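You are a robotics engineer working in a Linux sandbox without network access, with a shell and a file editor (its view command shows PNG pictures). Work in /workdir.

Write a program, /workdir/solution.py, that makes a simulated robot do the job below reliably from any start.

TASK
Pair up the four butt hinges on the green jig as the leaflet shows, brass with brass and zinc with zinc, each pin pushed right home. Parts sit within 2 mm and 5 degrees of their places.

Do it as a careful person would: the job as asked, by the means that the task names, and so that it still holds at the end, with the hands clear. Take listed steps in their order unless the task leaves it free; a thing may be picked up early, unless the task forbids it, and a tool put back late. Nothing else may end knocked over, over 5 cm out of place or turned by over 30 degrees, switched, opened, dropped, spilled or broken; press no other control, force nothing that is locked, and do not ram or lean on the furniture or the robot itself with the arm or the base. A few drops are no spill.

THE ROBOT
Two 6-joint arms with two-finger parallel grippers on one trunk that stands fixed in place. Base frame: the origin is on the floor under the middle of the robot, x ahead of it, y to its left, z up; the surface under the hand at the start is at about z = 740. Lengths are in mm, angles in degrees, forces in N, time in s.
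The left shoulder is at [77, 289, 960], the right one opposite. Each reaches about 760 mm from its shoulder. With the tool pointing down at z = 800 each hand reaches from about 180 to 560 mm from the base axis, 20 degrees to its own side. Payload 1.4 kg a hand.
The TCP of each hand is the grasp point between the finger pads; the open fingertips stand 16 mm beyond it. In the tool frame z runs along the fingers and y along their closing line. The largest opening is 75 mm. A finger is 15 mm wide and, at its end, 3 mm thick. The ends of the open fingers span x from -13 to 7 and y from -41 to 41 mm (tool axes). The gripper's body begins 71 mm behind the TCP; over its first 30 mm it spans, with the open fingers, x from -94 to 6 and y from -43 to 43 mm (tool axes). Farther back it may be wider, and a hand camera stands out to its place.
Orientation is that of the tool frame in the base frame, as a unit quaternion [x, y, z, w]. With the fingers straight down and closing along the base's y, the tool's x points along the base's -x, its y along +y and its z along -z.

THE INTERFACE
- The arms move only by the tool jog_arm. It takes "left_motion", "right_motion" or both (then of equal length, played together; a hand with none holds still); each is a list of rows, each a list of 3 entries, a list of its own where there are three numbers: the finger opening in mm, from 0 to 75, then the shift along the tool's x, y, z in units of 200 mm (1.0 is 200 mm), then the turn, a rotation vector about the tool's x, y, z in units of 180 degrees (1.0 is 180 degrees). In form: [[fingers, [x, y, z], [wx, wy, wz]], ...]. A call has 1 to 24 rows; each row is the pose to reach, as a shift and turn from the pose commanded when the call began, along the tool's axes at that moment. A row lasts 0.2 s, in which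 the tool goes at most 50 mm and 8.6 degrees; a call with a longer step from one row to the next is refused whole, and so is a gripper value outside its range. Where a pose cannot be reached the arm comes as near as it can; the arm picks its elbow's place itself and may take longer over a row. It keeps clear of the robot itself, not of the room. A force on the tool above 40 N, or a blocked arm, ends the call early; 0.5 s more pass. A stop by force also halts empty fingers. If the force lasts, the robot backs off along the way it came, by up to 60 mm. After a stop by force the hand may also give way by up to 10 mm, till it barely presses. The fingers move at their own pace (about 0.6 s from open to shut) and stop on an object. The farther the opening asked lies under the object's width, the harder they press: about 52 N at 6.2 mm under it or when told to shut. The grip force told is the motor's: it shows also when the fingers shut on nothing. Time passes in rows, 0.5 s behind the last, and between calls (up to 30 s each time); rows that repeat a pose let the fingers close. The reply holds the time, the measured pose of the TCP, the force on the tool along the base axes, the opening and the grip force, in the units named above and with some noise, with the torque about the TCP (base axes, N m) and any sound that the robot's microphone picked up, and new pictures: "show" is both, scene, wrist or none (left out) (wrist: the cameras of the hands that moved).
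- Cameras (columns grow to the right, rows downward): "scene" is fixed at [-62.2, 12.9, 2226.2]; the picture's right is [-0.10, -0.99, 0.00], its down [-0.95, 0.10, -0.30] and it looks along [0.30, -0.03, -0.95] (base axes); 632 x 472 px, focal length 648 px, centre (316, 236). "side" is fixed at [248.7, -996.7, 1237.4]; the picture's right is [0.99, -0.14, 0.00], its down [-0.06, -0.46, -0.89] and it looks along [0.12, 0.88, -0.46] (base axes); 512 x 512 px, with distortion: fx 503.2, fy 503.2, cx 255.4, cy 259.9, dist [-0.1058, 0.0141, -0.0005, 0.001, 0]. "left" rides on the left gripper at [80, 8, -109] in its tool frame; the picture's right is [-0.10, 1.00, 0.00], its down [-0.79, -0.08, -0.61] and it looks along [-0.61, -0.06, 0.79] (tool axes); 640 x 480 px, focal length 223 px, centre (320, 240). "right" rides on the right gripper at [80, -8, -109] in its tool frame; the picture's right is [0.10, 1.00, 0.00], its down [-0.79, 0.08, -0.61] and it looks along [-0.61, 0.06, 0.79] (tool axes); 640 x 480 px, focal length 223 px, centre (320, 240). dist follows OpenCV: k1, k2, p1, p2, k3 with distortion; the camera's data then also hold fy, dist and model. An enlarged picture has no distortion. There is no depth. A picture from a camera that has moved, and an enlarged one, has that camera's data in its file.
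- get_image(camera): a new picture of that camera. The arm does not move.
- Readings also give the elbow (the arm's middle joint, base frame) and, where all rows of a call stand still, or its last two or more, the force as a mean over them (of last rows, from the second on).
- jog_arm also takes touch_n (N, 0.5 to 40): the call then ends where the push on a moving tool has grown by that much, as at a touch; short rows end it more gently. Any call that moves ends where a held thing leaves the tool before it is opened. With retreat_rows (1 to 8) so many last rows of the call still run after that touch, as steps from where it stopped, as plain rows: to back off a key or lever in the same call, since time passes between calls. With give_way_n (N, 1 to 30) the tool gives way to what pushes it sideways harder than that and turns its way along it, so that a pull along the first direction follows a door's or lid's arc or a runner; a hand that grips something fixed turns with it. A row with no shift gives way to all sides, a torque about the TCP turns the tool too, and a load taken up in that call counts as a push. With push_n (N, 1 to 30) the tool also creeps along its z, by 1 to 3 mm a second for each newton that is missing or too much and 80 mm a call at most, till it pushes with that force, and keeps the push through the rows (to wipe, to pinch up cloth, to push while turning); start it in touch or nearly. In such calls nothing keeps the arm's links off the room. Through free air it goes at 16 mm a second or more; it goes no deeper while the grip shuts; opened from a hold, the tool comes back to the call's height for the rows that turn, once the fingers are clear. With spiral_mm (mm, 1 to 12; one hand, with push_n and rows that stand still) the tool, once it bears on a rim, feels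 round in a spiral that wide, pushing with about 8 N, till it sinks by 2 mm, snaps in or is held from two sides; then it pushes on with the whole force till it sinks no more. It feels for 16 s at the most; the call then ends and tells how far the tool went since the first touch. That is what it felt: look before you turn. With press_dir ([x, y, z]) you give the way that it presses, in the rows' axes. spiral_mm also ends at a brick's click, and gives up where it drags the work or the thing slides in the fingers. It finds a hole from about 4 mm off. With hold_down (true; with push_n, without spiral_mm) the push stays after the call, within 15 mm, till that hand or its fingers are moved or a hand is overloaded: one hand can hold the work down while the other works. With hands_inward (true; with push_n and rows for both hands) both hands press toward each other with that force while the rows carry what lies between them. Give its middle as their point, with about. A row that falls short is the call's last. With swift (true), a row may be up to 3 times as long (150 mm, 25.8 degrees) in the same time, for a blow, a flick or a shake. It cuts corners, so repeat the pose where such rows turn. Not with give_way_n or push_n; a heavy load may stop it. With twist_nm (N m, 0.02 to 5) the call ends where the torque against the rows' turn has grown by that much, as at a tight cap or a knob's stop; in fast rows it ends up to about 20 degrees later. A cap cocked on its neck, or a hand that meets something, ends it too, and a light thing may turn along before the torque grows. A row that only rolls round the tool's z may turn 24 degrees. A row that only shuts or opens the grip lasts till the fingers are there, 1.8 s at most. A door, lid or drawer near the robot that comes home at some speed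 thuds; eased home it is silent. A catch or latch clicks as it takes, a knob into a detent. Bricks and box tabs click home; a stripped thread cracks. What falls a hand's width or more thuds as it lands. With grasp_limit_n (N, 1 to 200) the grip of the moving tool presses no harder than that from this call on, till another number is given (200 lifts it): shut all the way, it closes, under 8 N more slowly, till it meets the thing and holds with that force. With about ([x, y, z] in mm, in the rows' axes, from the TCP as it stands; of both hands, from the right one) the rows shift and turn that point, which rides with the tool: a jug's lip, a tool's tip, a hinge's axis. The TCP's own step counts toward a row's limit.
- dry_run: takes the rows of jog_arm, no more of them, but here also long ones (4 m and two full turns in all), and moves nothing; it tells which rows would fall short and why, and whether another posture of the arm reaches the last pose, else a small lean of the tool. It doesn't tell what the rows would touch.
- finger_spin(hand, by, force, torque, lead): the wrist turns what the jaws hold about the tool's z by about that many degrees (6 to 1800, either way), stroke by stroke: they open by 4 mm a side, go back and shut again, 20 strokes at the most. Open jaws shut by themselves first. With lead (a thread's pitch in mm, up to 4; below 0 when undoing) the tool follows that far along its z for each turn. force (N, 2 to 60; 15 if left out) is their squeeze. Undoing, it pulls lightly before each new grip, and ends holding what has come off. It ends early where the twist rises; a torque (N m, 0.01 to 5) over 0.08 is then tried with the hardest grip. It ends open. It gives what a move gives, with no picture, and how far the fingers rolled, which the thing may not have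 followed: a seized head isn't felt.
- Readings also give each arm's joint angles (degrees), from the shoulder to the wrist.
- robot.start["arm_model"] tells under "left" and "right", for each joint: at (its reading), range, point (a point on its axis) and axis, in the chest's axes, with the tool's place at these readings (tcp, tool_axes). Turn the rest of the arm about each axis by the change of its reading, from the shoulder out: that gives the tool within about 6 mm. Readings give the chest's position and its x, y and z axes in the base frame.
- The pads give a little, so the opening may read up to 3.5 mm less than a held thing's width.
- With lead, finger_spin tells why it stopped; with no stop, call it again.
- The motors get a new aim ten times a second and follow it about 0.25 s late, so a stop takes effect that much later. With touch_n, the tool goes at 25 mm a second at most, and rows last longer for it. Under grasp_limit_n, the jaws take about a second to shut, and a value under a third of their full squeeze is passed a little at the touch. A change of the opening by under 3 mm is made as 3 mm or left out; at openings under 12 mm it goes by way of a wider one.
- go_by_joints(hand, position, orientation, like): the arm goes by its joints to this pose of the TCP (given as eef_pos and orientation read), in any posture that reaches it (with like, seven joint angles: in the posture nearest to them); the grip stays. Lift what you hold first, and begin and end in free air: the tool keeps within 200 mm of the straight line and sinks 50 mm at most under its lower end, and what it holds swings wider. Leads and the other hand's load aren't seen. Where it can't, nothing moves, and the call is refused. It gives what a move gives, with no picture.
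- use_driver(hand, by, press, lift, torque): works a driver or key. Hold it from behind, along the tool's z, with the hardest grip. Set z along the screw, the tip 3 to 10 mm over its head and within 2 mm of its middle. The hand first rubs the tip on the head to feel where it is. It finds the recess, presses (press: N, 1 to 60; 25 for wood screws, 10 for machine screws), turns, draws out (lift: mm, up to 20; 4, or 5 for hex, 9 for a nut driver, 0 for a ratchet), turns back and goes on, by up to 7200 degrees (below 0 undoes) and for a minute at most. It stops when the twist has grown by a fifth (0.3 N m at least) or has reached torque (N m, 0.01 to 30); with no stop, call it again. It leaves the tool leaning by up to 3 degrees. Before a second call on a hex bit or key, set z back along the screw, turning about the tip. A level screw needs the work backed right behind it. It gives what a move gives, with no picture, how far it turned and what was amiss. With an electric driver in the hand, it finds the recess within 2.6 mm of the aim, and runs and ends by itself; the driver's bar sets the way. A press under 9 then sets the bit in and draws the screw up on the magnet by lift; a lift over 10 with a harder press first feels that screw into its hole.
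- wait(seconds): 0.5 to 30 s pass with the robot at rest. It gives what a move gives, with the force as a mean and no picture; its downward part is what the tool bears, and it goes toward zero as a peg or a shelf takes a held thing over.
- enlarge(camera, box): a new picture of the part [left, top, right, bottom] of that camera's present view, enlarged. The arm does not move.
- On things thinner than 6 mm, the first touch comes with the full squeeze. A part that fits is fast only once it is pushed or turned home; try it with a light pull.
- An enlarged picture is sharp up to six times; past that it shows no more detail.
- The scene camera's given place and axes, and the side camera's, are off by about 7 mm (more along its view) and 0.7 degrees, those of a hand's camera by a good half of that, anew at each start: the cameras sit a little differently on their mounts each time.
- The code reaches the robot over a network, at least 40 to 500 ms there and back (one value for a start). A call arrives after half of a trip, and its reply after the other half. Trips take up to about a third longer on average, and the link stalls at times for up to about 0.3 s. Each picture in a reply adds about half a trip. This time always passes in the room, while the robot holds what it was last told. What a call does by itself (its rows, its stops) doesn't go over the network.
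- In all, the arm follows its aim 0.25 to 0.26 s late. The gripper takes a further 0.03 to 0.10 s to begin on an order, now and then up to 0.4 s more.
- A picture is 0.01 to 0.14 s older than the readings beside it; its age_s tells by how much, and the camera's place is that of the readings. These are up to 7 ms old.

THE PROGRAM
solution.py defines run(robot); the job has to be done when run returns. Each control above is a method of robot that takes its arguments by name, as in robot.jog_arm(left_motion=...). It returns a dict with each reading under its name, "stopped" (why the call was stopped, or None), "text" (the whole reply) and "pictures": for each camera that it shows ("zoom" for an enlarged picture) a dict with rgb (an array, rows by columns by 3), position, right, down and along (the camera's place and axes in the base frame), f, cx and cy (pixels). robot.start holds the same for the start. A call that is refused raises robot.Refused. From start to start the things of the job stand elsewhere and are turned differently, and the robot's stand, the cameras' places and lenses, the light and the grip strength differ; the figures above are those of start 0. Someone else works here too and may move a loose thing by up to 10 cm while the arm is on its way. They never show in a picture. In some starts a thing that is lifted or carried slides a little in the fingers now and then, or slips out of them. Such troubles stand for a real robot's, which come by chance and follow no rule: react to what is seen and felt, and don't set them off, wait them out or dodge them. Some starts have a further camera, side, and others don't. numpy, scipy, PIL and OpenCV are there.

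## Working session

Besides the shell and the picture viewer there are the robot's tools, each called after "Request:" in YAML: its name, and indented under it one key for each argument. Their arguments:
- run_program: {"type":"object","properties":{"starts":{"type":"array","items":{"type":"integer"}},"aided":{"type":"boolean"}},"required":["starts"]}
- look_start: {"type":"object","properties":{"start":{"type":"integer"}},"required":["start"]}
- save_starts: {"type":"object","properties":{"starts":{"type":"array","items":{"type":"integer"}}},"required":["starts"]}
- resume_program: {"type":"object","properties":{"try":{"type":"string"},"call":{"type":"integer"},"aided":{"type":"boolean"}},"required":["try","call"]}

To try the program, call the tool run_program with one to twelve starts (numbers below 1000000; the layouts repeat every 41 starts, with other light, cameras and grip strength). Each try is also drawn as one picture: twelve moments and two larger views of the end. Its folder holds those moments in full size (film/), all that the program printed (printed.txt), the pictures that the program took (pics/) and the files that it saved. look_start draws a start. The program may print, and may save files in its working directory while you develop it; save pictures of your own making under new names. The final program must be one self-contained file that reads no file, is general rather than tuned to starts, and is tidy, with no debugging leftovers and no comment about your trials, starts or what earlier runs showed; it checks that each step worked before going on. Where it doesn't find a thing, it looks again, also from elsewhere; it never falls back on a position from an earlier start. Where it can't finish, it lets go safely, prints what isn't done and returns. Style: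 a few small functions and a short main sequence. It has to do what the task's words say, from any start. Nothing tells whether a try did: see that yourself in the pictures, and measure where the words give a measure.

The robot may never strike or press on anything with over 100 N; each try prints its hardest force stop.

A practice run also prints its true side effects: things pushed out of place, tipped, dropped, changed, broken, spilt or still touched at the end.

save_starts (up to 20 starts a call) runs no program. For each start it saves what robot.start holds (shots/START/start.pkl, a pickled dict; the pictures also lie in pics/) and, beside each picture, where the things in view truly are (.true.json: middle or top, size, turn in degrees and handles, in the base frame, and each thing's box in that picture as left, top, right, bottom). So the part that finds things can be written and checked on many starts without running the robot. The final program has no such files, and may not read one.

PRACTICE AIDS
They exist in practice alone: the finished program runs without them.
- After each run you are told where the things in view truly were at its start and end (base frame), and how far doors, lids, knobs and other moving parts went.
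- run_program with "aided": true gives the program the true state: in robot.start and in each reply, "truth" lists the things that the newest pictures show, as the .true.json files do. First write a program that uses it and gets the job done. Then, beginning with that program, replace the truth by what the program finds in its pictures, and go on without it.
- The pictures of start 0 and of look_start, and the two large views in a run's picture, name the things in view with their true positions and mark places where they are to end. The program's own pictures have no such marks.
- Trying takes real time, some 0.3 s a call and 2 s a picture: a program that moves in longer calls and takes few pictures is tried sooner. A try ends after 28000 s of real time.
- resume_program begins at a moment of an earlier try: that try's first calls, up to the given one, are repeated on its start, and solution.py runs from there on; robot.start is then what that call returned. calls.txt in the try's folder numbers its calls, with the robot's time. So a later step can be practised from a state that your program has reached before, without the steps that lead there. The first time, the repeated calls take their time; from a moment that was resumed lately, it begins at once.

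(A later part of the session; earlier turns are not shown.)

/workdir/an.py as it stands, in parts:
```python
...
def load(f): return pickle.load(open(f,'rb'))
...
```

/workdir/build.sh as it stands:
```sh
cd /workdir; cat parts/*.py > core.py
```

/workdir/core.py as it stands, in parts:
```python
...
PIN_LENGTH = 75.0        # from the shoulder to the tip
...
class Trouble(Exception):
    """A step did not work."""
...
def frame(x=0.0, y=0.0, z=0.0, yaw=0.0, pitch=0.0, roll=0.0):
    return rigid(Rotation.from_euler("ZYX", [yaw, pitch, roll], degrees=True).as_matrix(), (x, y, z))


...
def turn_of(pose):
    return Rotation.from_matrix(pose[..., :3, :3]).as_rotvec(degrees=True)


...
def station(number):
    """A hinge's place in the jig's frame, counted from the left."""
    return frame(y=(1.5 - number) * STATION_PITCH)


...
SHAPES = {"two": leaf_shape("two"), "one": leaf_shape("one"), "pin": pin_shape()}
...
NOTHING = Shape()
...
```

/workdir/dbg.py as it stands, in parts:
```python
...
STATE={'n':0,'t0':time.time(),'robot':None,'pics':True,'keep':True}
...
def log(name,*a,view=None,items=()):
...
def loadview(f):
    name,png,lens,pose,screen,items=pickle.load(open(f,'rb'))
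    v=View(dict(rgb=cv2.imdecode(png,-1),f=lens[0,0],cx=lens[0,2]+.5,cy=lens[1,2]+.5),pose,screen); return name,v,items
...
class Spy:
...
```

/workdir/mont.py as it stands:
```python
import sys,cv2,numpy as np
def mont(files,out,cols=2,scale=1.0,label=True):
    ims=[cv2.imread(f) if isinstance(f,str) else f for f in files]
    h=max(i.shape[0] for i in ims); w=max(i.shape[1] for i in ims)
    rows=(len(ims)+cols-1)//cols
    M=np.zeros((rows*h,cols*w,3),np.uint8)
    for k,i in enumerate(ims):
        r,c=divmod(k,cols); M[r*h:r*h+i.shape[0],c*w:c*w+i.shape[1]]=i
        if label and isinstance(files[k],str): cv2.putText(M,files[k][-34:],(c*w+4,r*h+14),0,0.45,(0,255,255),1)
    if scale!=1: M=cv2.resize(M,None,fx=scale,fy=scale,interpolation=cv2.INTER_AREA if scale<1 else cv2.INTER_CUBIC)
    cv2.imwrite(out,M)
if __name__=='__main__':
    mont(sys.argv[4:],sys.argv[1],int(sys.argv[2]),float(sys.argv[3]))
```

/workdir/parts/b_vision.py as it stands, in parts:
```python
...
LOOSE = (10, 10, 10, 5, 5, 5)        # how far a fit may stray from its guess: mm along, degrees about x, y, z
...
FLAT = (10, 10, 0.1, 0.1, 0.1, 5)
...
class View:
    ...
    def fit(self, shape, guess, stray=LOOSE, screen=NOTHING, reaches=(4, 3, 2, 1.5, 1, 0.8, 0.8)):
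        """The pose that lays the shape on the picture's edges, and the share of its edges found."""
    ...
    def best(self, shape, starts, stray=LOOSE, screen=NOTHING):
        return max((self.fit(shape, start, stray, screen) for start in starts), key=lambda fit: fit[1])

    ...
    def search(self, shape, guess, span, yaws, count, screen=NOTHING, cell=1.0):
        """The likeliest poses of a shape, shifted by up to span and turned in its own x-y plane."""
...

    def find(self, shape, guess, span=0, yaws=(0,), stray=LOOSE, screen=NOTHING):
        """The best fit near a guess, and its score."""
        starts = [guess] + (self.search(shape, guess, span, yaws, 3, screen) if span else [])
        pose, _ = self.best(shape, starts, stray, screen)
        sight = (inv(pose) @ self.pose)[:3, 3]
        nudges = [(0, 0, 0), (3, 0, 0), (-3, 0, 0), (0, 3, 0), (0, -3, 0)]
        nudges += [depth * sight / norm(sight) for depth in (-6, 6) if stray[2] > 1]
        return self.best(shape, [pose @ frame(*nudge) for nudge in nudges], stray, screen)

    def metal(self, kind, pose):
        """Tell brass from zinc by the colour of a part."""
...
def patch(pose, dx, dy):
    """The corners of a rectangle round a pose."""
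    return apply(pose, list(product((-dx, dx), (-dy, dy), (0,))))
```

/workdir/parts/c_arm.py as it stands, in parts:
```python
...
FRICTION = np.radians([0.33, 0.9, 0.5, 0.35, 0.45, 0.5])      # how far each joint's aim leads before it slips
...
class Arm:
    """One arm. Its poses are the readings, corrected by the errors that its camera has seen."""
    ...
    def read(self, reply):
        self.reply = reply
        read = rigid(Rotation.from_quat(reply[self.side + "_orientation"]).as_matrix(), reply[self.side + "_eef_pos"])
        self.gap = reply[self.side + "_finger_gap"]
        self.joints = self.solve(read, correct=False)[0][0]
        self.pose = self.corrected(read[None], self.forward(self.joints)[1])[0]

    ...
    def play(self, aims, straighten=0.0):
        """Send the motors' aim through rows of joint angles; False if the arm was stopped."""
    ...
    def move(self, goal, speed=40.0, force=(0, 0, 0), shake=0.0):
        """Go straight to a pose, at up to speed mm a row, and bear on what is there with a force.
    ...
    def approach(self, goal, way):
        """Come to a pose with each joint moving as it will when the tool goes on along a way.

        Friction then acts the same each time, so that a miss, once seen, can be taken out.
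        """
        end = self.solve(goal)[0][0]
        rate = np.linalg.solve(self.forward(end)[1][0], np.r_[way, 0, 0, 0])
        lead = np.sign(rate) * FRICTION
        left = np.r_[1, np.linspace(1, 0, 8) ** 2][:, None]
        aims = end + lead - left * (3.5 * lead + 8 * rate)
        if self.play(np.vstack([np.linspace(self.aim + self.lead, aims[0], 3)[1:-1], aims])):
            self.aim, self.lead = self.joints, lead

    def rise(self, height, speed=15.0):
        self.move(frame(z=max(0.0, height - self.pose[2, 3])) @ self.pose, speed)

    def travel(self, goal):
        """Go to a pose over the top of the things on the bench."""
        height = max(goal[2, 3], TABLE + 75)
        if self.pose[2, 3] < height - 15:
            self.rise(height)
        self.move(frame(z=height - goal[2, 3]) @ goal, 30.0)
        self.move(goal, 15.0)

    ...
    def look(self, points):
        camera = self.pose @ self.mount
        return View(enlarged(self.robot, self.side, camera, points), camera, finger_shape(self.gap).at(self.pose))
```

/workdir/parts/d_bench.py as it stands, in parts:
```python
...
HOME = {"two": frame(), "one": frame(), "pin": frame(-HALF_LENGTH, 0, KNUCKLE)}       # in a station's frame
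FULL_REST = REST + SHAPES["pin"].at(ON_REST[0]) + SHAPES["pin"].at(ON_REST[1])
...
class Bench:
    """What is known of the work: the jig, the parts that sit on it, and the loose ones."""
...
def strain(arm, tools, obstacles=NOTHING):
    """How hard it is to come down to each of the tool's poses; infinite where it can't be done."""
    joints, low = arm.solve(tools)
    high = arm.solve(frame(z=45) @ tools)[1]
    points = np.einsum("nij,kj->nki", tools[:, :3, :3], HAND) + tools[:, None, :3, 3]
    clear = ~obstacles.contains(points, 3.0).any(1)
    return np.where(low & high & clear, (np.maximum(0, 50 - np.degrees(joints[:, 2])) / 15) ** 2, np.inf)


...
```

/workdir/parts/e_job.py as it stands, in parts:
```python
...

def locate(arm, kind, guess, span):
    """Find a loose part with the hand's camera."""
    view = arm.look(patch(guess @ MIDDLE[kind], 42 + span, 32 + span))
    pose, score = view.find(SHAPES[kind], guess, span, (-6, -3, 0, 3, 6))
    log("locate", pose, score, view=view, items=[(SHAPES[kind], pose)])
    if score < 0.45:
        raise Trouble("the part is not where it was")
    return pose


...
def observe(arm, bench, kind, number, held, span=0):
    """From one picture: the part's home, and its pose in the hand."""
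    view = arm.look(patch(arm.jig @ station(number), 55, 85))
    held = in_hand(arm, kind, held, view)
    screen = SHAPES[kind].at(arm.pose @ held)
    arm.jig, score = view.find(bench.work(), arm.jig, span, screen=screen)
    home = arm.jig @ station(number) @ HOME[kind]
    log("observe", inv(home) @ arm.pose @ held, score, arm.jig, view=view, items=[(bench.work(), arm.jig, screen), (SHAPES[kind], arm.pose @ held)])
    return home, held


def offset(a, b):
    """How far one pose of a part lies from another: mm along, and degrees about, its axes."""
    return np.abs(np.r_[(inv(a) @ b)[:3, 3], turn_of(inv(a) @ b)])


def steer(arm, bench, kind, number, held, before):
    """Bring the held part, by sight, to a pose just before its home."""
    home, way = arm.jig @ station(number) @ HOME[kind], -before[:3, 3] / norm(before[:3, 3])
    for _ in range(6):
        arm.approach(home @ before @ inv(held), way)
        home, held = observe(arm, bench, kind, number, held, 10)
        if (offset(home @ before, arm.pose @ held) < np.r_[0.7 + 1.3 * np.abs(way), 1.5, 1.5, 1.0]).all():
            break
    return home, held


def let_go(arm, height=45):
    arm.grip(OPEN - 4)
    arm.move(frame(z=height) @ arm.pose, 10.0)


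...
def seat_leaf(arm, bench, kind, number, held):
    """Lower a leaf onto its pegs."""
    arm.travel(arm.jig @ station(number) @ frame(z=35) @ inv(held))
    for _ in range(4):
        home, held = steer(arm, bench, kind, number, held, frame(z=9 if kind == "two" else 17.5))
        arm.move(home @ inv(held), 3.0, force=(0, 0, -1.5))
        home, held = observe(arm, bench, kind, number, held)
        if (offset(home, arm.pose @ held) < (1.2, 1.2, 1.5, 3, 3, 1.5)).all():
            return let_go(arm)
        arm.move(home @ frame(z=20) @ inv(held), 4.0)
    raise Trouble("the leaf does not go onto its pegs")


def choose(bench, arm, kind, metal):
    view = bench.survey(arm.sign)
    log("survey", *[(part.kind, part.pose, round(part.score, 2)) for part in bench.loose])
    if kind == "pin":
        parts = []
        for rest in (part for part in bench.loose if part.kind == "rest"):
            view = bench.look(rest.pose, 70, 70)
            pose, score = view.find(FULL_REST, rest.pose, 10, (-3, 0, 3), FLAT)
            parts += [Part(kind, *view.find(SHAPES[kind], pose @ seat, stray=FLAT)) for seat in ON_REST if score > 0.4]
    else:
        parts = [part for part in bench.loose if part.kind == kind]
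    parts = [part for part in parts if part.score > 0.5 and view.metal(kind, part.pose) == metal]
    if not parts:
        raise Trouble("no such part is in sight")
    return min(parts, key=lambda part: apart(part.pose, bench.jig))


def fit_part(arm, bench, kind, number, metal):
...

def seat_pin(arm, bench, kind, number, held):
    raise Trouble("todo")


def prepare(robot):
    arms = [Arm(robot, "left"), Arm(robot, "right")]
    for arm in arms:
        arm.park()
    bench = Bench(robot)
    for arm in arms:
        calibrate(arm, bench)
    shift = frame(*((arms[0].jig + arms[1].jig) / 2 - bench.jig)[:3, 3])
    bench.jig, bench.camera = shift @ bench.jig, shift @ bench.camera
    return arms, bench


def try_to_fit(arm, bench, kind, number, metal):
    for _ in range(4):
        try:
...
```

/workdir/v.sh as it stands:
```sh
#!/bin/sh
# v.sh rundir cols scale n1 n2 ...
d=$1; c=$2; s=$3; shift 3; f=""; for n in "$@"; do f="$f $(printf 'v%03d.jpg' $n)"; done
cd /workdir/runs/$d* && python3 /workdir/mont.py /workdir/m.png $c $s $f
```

```bash
cd /workdir; python3 - <<'E'
p='/workdir/parts/c_arm.py'; s=open(p).read()
old=s[s.index('        lead = np.sign(rate) * FRICTION'):s.index('    def rise(')]
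new='''        lead = np.sign(rate + 0.0003) * FRICTION
        left = np.r_[1, np.linspace(1, 0, 8) ** 2][:, None]
        aims = end + lead - left * (2.5 * lead + np.sign(lead) * np.radians(0.9) + 5 * rate)
        count = int(np.degrees(norm(aims[0] - self.aim - self.lead)) / 4) + 2
        if self.play(np.vstack([np.linspace(self.aim + self.lead, aims[0], count)[1:], aims])):
            self.aim, self.lead = self.joints, lead

'''
s=s.replace(old,new)
open(p,'w').write(s)

p='/workdir/parts/b_vision.py'; s=open(p).read()
old=s[s.index('    def find('):s.index('        sight = (inv(pose)')]
new='''    def find(self, shape, guess, span=0, yaws=(0,), stray=LOOSE, screen=NOTHING):
        """The best fit near a guess, and its score."""
        pose, score = self.fit(shape, guess, stray, screen)
        if score > 0.64 and shape is not SHAPES["pin"]:
            return pose, score
        if span:
            pose, _ = self.best(shape, [pose] + self.search(shape, guess, span, yaws, 3, screen), stray, screen)
'''
s=s.replace(old,new)
open(p,'w').write(s)

p='/workdir/parts/d_bench.py'; s=open(p).read()
s=s.replace("(np.maximum(0, 50 - np.degrees(joints[:, 2])) / 15) ** 2","(np.maximum(0, 58 - np.degrees(joints[:, 2])) / 13) ** 2")
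open(p,'w').write(s)

p='/workdir/parts/e_job.py'; s=open(p).read()
old=s[s.index('def offset('):s.index('def let_go')]
new='''def offset(a, b):
    """How far one pose of a part lies from another: mm along, and degrees about, its axes."""
    return np.abs(np.r_[(inv(a) @ b)[:3, 3], turn_of(inv(a) @ b)])


def steer(arm, bench, kind, number, held):
    """Bring the held part, by sight, to just before the place where it has to slip in."""
    before, nose, allowed = ENTRY[kind]
    home, way = arm.jig @ station(number) @ HOME[kind], -before[:3, 3] / norm(before[:3, 3])
    for room in (7, 0, 0, 0, 0, 0, 0):
        arm.approach(home @ before @ frame(*-room * way) @ inv(held), way)
        home, held = observe(arm, bench, kind, number, held, 10)
        if not room and (offset(home @ before @ nose, arm.pose @ held @ nose) < allowed).all():
            break
    return home, held


'''
s=s.replace(old,new)
s=s.replace('''def locate(''','''# For each part: where it waits before its home, which point has to hit, and how far that may be off.
ENTRY = {"two": (frame(z=10), frame(y=36), (1.1, 1.1, 3, 2, 2, 1.2)),
         "one": (frame(z=18), frame(), (0.7, 1.1, 3, 2, 2, 1.2)),
         "pin": (frame(-PIN_LENGTH - 4), frame(PIN_LENGTH), (3, 1.0, 1.0, 10, 1.5, 1.5))}


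def locate(''',1)
s=s.replace('''steer(arm, bench, kind, number, held, frame(z=9 if kind == "two" else 17.5))''','''steer(arm, bench, kind, number, held)''')
s=s.replace('''def seat_pin(arm, bench, kind, number, held):
    raise Trouble("todo")
''','''def seat_pin(arm, bench, kind, number, held):
    arm.travel(arm.jig @ station(number) @ HOME[kind] @ frame(-PIN_LENGTH - 25) @ inv(held))
    for _ in range(4):
        home, held = steer(arm, bench, kind, number, held)
        arm.move(home @ frame(-PIN_LENGTH + 12) @ inv(held), 3.0)
        home, held = observe(arm, bench, kind, number, held)
        if offset(home, arm.pose @ held)[0] < PIN_LENGTH - 4:
            break
        arm.move(home @ frame(-PIN_LENGTH - 10) @ inv(held), 5.0)
    else:
        raise Trouble("the pin does not find the bore")
    for x, force in ((-45, 0), (-25, 0), (-10, 0), (0, 0), (0, 5), (0, 10), (0, 20)):
        arm.move(home @ frame(x) @ inv(held), 4.0, force=(force, 0, 0))
        home, held = observe(arm, bench, kind, number, held)
        log("push", x, force, arm.reply[arm.side + "_contact_force"])
    arm.move(home @ inv(held), 10.0)
    let_go(arm)
''')
s=s.replace('''    view = arm.look(patch(arm.jig @ station(number), 55, 85))
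''','''    spot = arm.jig @ station(number)
    view = arm.look(np.vstack([patch(spot, 55, 85), patch(arm.pose @ held, 20, 20)]))
''')
s=s.replace('''            pose, score = view.find(FULL_REST, rest.pose, 10, (-3, 0, 3), FLAT)
''','''            pose, score = view.find(FULL_REST, rest.pose, 16, (-3, 0, 3, 177, 180, 183), FLAT)
            log("rest", pose, score, view=view, items=[(FULL_REST, pose)])
''')
s=s.replace('''    parts = [part for part in parts if part.score > 0.5 and''','''    log("parts", *[(part.pose, part.score, view.metal(kind, part.pose)) for part in parts])
    parts = [part for part in parts if part.score > 0.5 and''')
open(p,'w').write(s)
E
sh build.sh
cat >> dbg.py <<'E'
def save_state(arms,bench,robot,name='state.pkl'):
    pickle.dump(([(a.mount,a.twist,a.jig,a.aim,a.lead,a.opening) for a in arms],bench.jig,bench.camera,robot.start,bench.fitted,robot.n),open(name,'wb'))
def restore(robot,f):
    A,jig,cam,start,*more=pickle.load(open(f,'rb'))
    now=robot.start; robot.start=start
    arms=[Arm(robot,s) for s in('left','right')]
    for a,st in zip(arms,A):
        a.mount,a.twist,a.jig,a.aim,a.lead=st[:5]; a.opening=st[5] if len(st)>5 else 24.; a.read(now if 'left_eef_pos' in now else robot.wait(seconds=.5))
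    b=Bench.__new__(Bench); b.robot,b.camera,b.jig,b.loose=robot,cam,jig,[]
    b.fitted=more[0] if more else set(product(('two','one'),range(4)))
    return arms,b
E
cat > solution.py <<'E'
import sys,pickle; sys.path.insert(0,'/workdir')
from dbg import *
def run(robot):
    robot=Spy(robot)
    arms,bench=restore(robot,'/workdir/runs/014_start0/state.pkl')
    for kind,n in(('pin',0),):
        try: fit_part(arms[n//2],bench,kind,n,('brass','zinc')[n//2])
        except Trouble as e: print('TROUBLE',e)
    v=bench.look(bench.jig@station(0),60,60); log('end',view=v)
    print('real',time.time()-STATE['t0'])
E
tail -2 runs/014_start0/calls.txt
```

```text
312 674.4 s jog_arm
313 678.9 s jog_arm
```

Request:
resume_program:
  try: "014_start0"
  call: 313

```text
start 0: the program ran to its end; ended at 751 s after 41 calls; force stops 0; side effects: none; picture: runs/015_start0/film.png
truly, at the start (base frame, mm): brass two-knuckle leaf middle [309.0, 99.0, 747.0], turned -77.0 degrees; brass one-knuckle leaf middle [333.0, 202.0, 747.0], turned -99.0 degrees; brass hinge pin middle [502.0, 300.0, 766.0], turned -93.0 degrees; brass two-knuckle leaf middle [482.0, 393.0, 747.0], turned -71.0 degrees; brass one-knuckle leaf middle [376.0, 450.0, 747.0], turned -166.0 degrees; brass hinge pin middle [500.0, 250.0, 766.0], turned -93.0 degrees; zinc two-knuckle leaf middle [295.0, -211.0, 747.0], turned -99.0 degrees; zinc one-knuckle leaf middle [257.0, -340.0, 747.0], turned 61.0 degrees; zinc hinge pin middle [559.0, -346.0, 766.0], turned -82.0 degrees; zinc two-knuckle leaf middle [366.0, -398.0, 747.0], turned -161.0 degrees; zinc one-knuckle leaf middle [352.0, -530.0, 747.0], turned -44.0 degrees; zinc hinge pin middle [565.0, -395.0, 766.0],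 turned -82.0 degrees; brass pin rest middle [507.0, 275.0, 753.0], turned -93.0 degrees; butt hinge leaflet middle [704.0, 34.0, 873.0], turned -82.0 degrees; zinc pin rest middle [567.0, -370.0, 753.0], turned -82.0 degrees
truly, at the end (base frame, mm): brass two-knuckle leaf middle [435.0, 128.0, 777.0], turned -90.0 degrees; brass one-knuckle leaf middle [435.0, 90.0, 777.0], turned -90.0 degrees; brass hinge pin middle [502.0, 300.0, 766.0], turned -93.0 degrees; brass two-knuckle leaf middle [435.0, 22.0, 777.0], turned -90.0 degrees; brass one-knuckle leaf middle [435.0, -16.0, 777.0], turned -90.0 degrees; brass hinge pin middle [427.0, 109.0, 777.0], turned -90.0 degrees; zinc two-knuckle leaf middle [435.0, -84.0, 777.0], turned -90.0 degrees; zinc one-knuckle leaf middle [435.0, -123.0, 777.0], turned -90.0 degrees; zinc hinge pin middle [559.0, -346.0, 766.0], turned -82.0 degrees; zinc two-knuckle leaf middle [435.0, -189.0, 777.0], turned -90.0 degrees; zinc one-knuckle leaf middle [435.0, -229.0, 777.0], turned -90.0 degrees; zinc hinge pin middle [565.0, -395.0, 766.0], turned -82.0 degrees
```

```bash
cd /workdir/runs/; cat 015_start0/out.txt | cut -c1-130; ls 015_start0
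```

```text
   0 c1 survey  [rest (507.9 274.6 740.0|y-2.6 p-0.0 r0.0) 0.65]
   0 c2 rest #1 (508.1 274.7 740.0|y-2.9 p-0.4 r0.2) 0.64
   0 c2 parts  [(473.7 301.4 765.9|y-2.9 p-0.4 r0.2) 0.71 brass] [(471.2 251.2 765.7|y-2.8 p-0.4 r0.2) 0.75 brass]
   0 c2 plan  [0.00 (-12.6 0.0 11.5|y180.0 p15.0 r180.0) None]
 689 c5 locate #2 (470.7 250.8 764.8|y-3.0 p-0.6 r0.2) 0.83
 692 c7 locate #3 (470.8 250.8 764.2|y-2.9 p-0.2 r0.2) 0.83
 694 c8 down  (-2.1 2.2 -2.4|y-0.6 p-0.1 r-0.3)
 696 c9 gripped  12.70 (-1.3 2.6 -1.2|y-0.6 p0.0 r-0.4)
 698 c11 held #4 (-0.0 -0.0 -2.4|y-0.2 p-0.3 r0.0) 0.87
 705 c15 held #5 (-0.3 0.0 0.3|y0.1 p-0.2 r-0.0) 0.79
 705 c15 observe #6 (-81.0 4.7 3.9|y-1.0 p3.6 r0.0) 0.76 (435.5 -50.3 771.6|y1.0 p-3.7 r0.2)
 708 c17 held #7 (0.4 -0.0 -0.4|y-0.0 p0.1 r0.0) 0.81
 708 c17 observe #8 (-80.9 1.2 0.2|y0.1 p-0.5 r-0.4) 0.71 (438.2 -51.2 769.6|y1.0 p-3.4 r0.4)
 712 c19 held #9 (-0.2 0.0 0.2|y0.0 p0.1 r0.0) 0.83
 712 c19 observe #10 (-80.0 -0.6 -0.4|y0.3 p0.4 r0.6) 0.68 (438.1 -50.8 769.8|y0.8 p-3.3 r0.2)
 714 c21 held #11 (0.2 -0.0 -0.1|y0.1 p-0.3 r0.0) 0.79
 714 c21 observe #12 (-65.7 1.7 -2.8|y-0.6 p-3.0 r0.2) 0.59 (440.1 -51.1 767.5|y1.3 p-0.4 r0.3)
 717 c23 held #13 (0.3 -0.0 -0.2|y0.1 p-0.2 r0.0) 0.69
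 717 c23 observe #14 (-45.8 -1.3 0.4|y1.3 p-0.7 r0.2) 0.65 (438.1 -51.3 767.3|y0.1 p0.1 r0.0)
 717 c23 push  -45 0 [-5.30 1.90 -0.90]
 720 c25 held #15 (0.3 -0.0 -0.2|y-0.1 p-0.1 r-0.0) 0.64
 720 c25 observe #16 (-26.7 -0.1 0.6|y0.1 p0.0 r-0.4) 0.64 (437.5 -51.1 768.2|y-0.0 p-0.1 r-0.1)
 720 c25 push  -25 0 [-3.50 2.20 0.00]
 723 c27 held #17 (-1.9 0.1 1.4|y-0.0 p0.3 r0.0) 0.55
 723 c27 observe #18 (-18.2 0.0 2.2|y-0.0 p1.5 r-0.4) 0.60 (437.4 -50.7 767.4|y-0.1 p-0.1 r0.3)
 723 c27 push  -10 0 [-4.70 1.50 -0.10]
 726 c29 held #19 (-0.1 0.4 0.2|y1.4 p-0.1 r-0.0) 0.54
 726 c29 observe #20 (-3.0 0.2 1.7|y1.3 p0.7 r-0.3) 0.67 (437.7 -50.9 767.6|y0.0 p-0.2 r0.1)
 726 c29 push  0 0 [-2.70 1.60 -1.10]
 729 c31 held #21 (-2.9 -0.2 3.7|y-1.3 p-3.4 r0.0) 0.48
 729 c31 observe #22 (-4.7 0.3 4.8|y-0.3 p-2.9 r-0.0) 0.65 (439.9 -50.1 768.1|y0.2 p-0.3 r0.2)
 729 c31 push  0 5 [-8.30 -0.10 -0.10]
 732 c33 held #23 (-0.3 0.1 0.4|y0.1 p-2.6 r0.0) 0.52
 732 c33 observe #24 (-4.2 0.1 6.5|y0.4 p-2.0 r0.6) 0.61 (441.3 -49.6 768.7|y0.3 p-0.5 r-0.0)
 732 c33 push  0 10 [-10.90 -0.50 0.80]
   STOP stopped in row 17 (left hand): the arm was blocked (hand on something outside); the commanded pose is now the measured one
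 738 c35 held #25 (2.6 -0.2 -4.1|y-0.4 p-0.2 r-0.0) 0.51
 738 c35 observe #26 (-8.0 -0.2 2.8|y0.5 p2.5 r-0.5) 0.60 (434.7 -49.8 766.7|y-0.1 p0.4 r0.6)
 738 c35 push  0 20 [-2.40 0.00 -1.50]
 750 c41 end #27
real 732.2621121406555
calls.txt
film
film.png
out.txt
pics
printed.txt
solution.py
v001.jpg
v001.pkl
v002.jpg
v002.pkl
v003.jpg
v003.pkl
v004.jpg
v004.pkl
v005.jpg
v005.pkl
v006.jpg
v006.pkl
v007.jpg
v007.pkl
v008.jpg
v008.pkl
v009.jpg
v009.pkl
v010.jpg
v010.pkl
v011.jpg
v011.pkl
v012.jpg
v012.pkl
v013.jpg
v013.pkl
v014.jpg
v014.pkl
v015.jpg
v015.pkl
v016.jpg
v016.pkl
v017.jpg
v017.pkl
v018.jpg
v018.pkl
v019.jpg
v019.pkl
v020.jpg
v020.pkl
v021.jpg
v021.pkl
v022.jpg
v022.pkl
v023.jpg
v023.pkl
v024.jpg
v024.pkl
v025.jpg
v025.pkl
v026.jpg
v026.pkl
v027.jpg
v027.pkl
```

```bash
cd /workdir; sh v.sh 015 3 0.8 3 4 10 9 12 20 19 24 27
```

```text
(no output)
```

View /workdir/m.png

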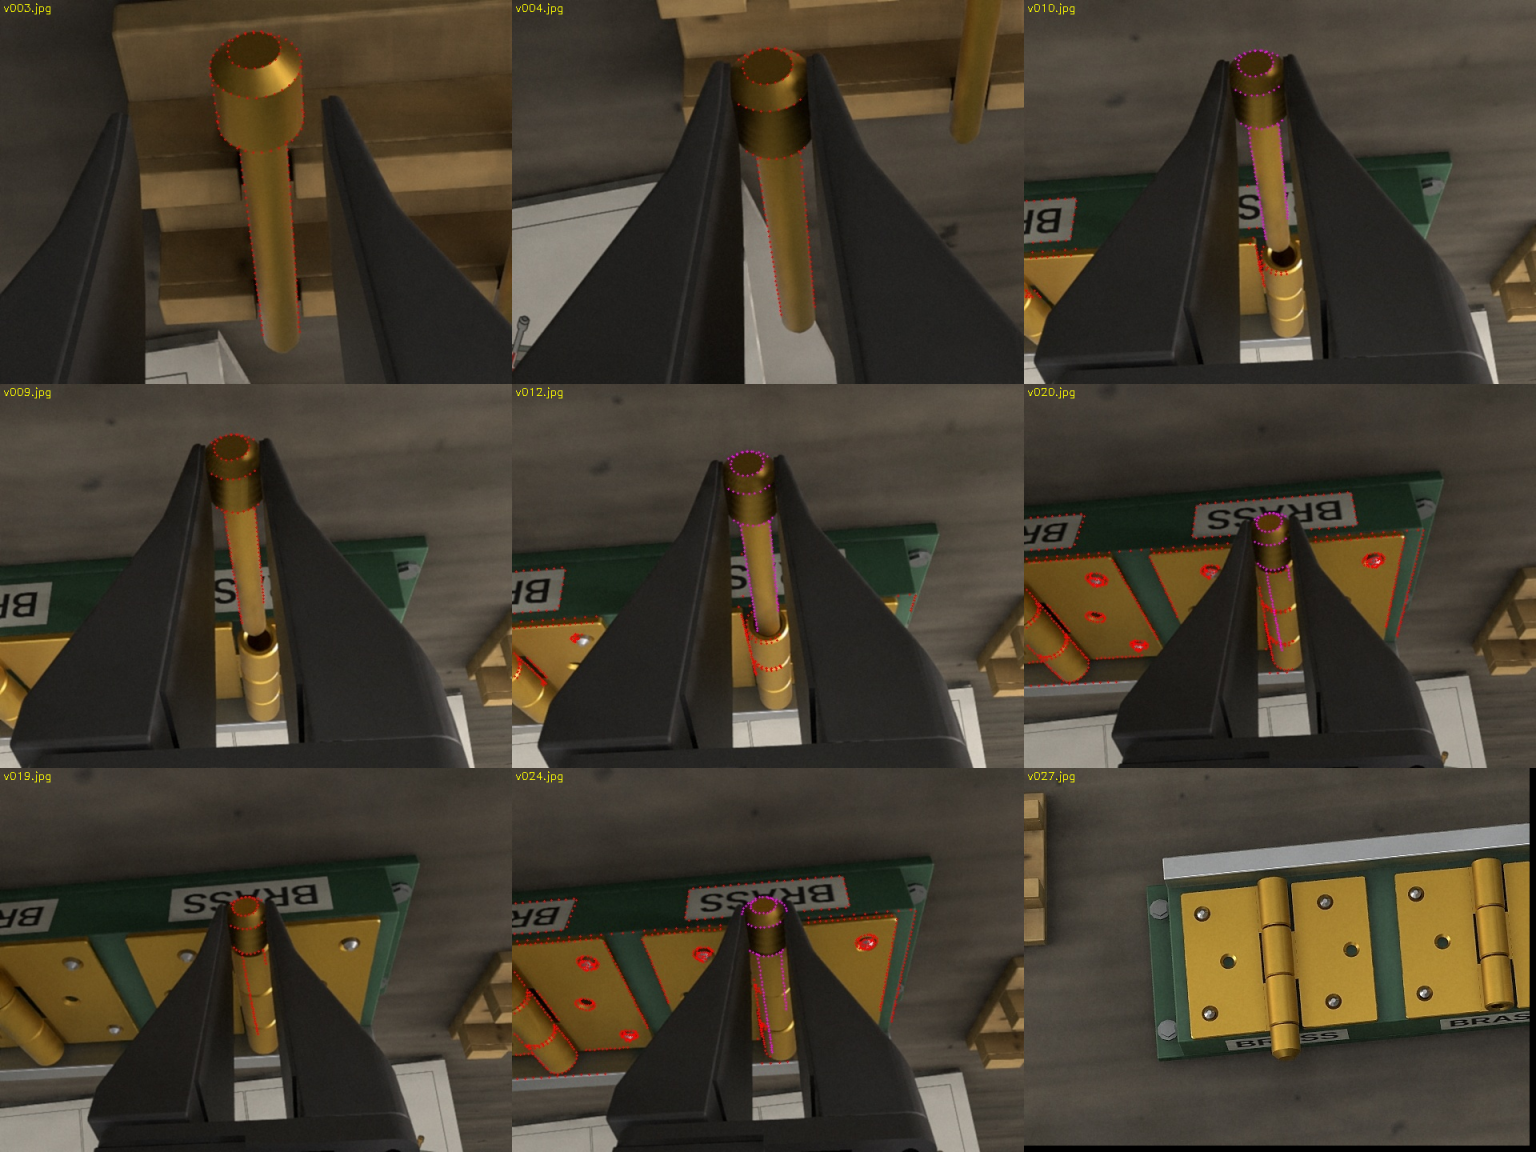

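```bash
cd /workdir
cat > t3.py <<'E'
from dbg import *
from mont import mont
ims=[]
for f in('runs/014_start0/v011.pkl','runs/014_start0/v083.pkl','runs/014_start0/v005.pkl'):
    name,v,items=loadview(f); p=items[-1][1]; x=-38 if '083' not in f else -12.5
    S=24; H=v.lens@(inv(v.pose)@p)[:3]@np.array([[0,0,x],[-1/S,0,10],[0,-1/S,17.2],[0,0,1]])
    im=cv2.warpPerspective(v.rgb[...,::-1],H,(20*S,20*S),flags=cv2.INTER_CUBIC|cv2.WARP_INVERSE_MAP)
    for r in(4,5,6,7): 
        for a in range(0,360,15): cv2.circle(im,(int(10*S+r*S*np.cos(np.radians(a))),int(10*S+r*S*np.sin(np.radians(a)))),1,(0,0,255),-1)
    ims.append(im)
mont(ims,'m.png',3,1)
E
python3 t3.py
```

```text
(no output)
```

View /workdir/m.png

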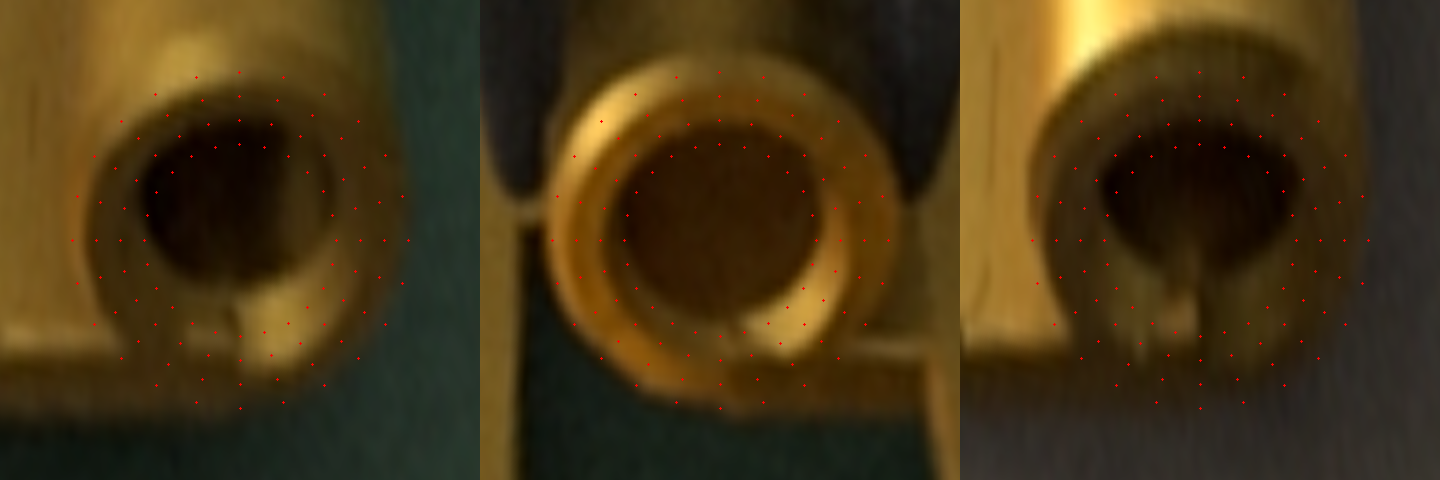

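```bash
cd /workdir && ls && cat build.sh && wc -l parts/*.py && cat solution.py
```

```text
__pycache__
an.py
build.sh
c1.py
c2.py
c3.py
c4.py
core.py
dbg.py
dev.py
fitcal.py
m.png
m2.png
mont.py
parts
pics
runs
shots
solution.py
start0
t1.py
t2.py
t3.py
t4.py
v.sh
cd /workdir; cat parts/*.py > core.py
  226 parts/a_geometry.py
  164 parts/b_vision.py
  146 parts/c_arm.py
  136 parts/d_bench.py
  175 parts/e_job.py
  847 total
import sys,pickle; sys.path.insert(0,'/workdir')
from dbg import *
def run(robot):
    robot=Spy(robot)
    arms,bench=restore(robot,'/workdir/runs/014_start0/state.pkl')
    for kind,n in(('pin',0),):
        try: fit_part(arms[n//2],bench,kind,n,('brass','zinc')[n//2])
        except Trouble as e: print('TROUBLE',e)
    v=bench.look(bench.jig@station(0),60,60); log('end',view=v)
    print('real',time.time()-STATE['t0'])
```

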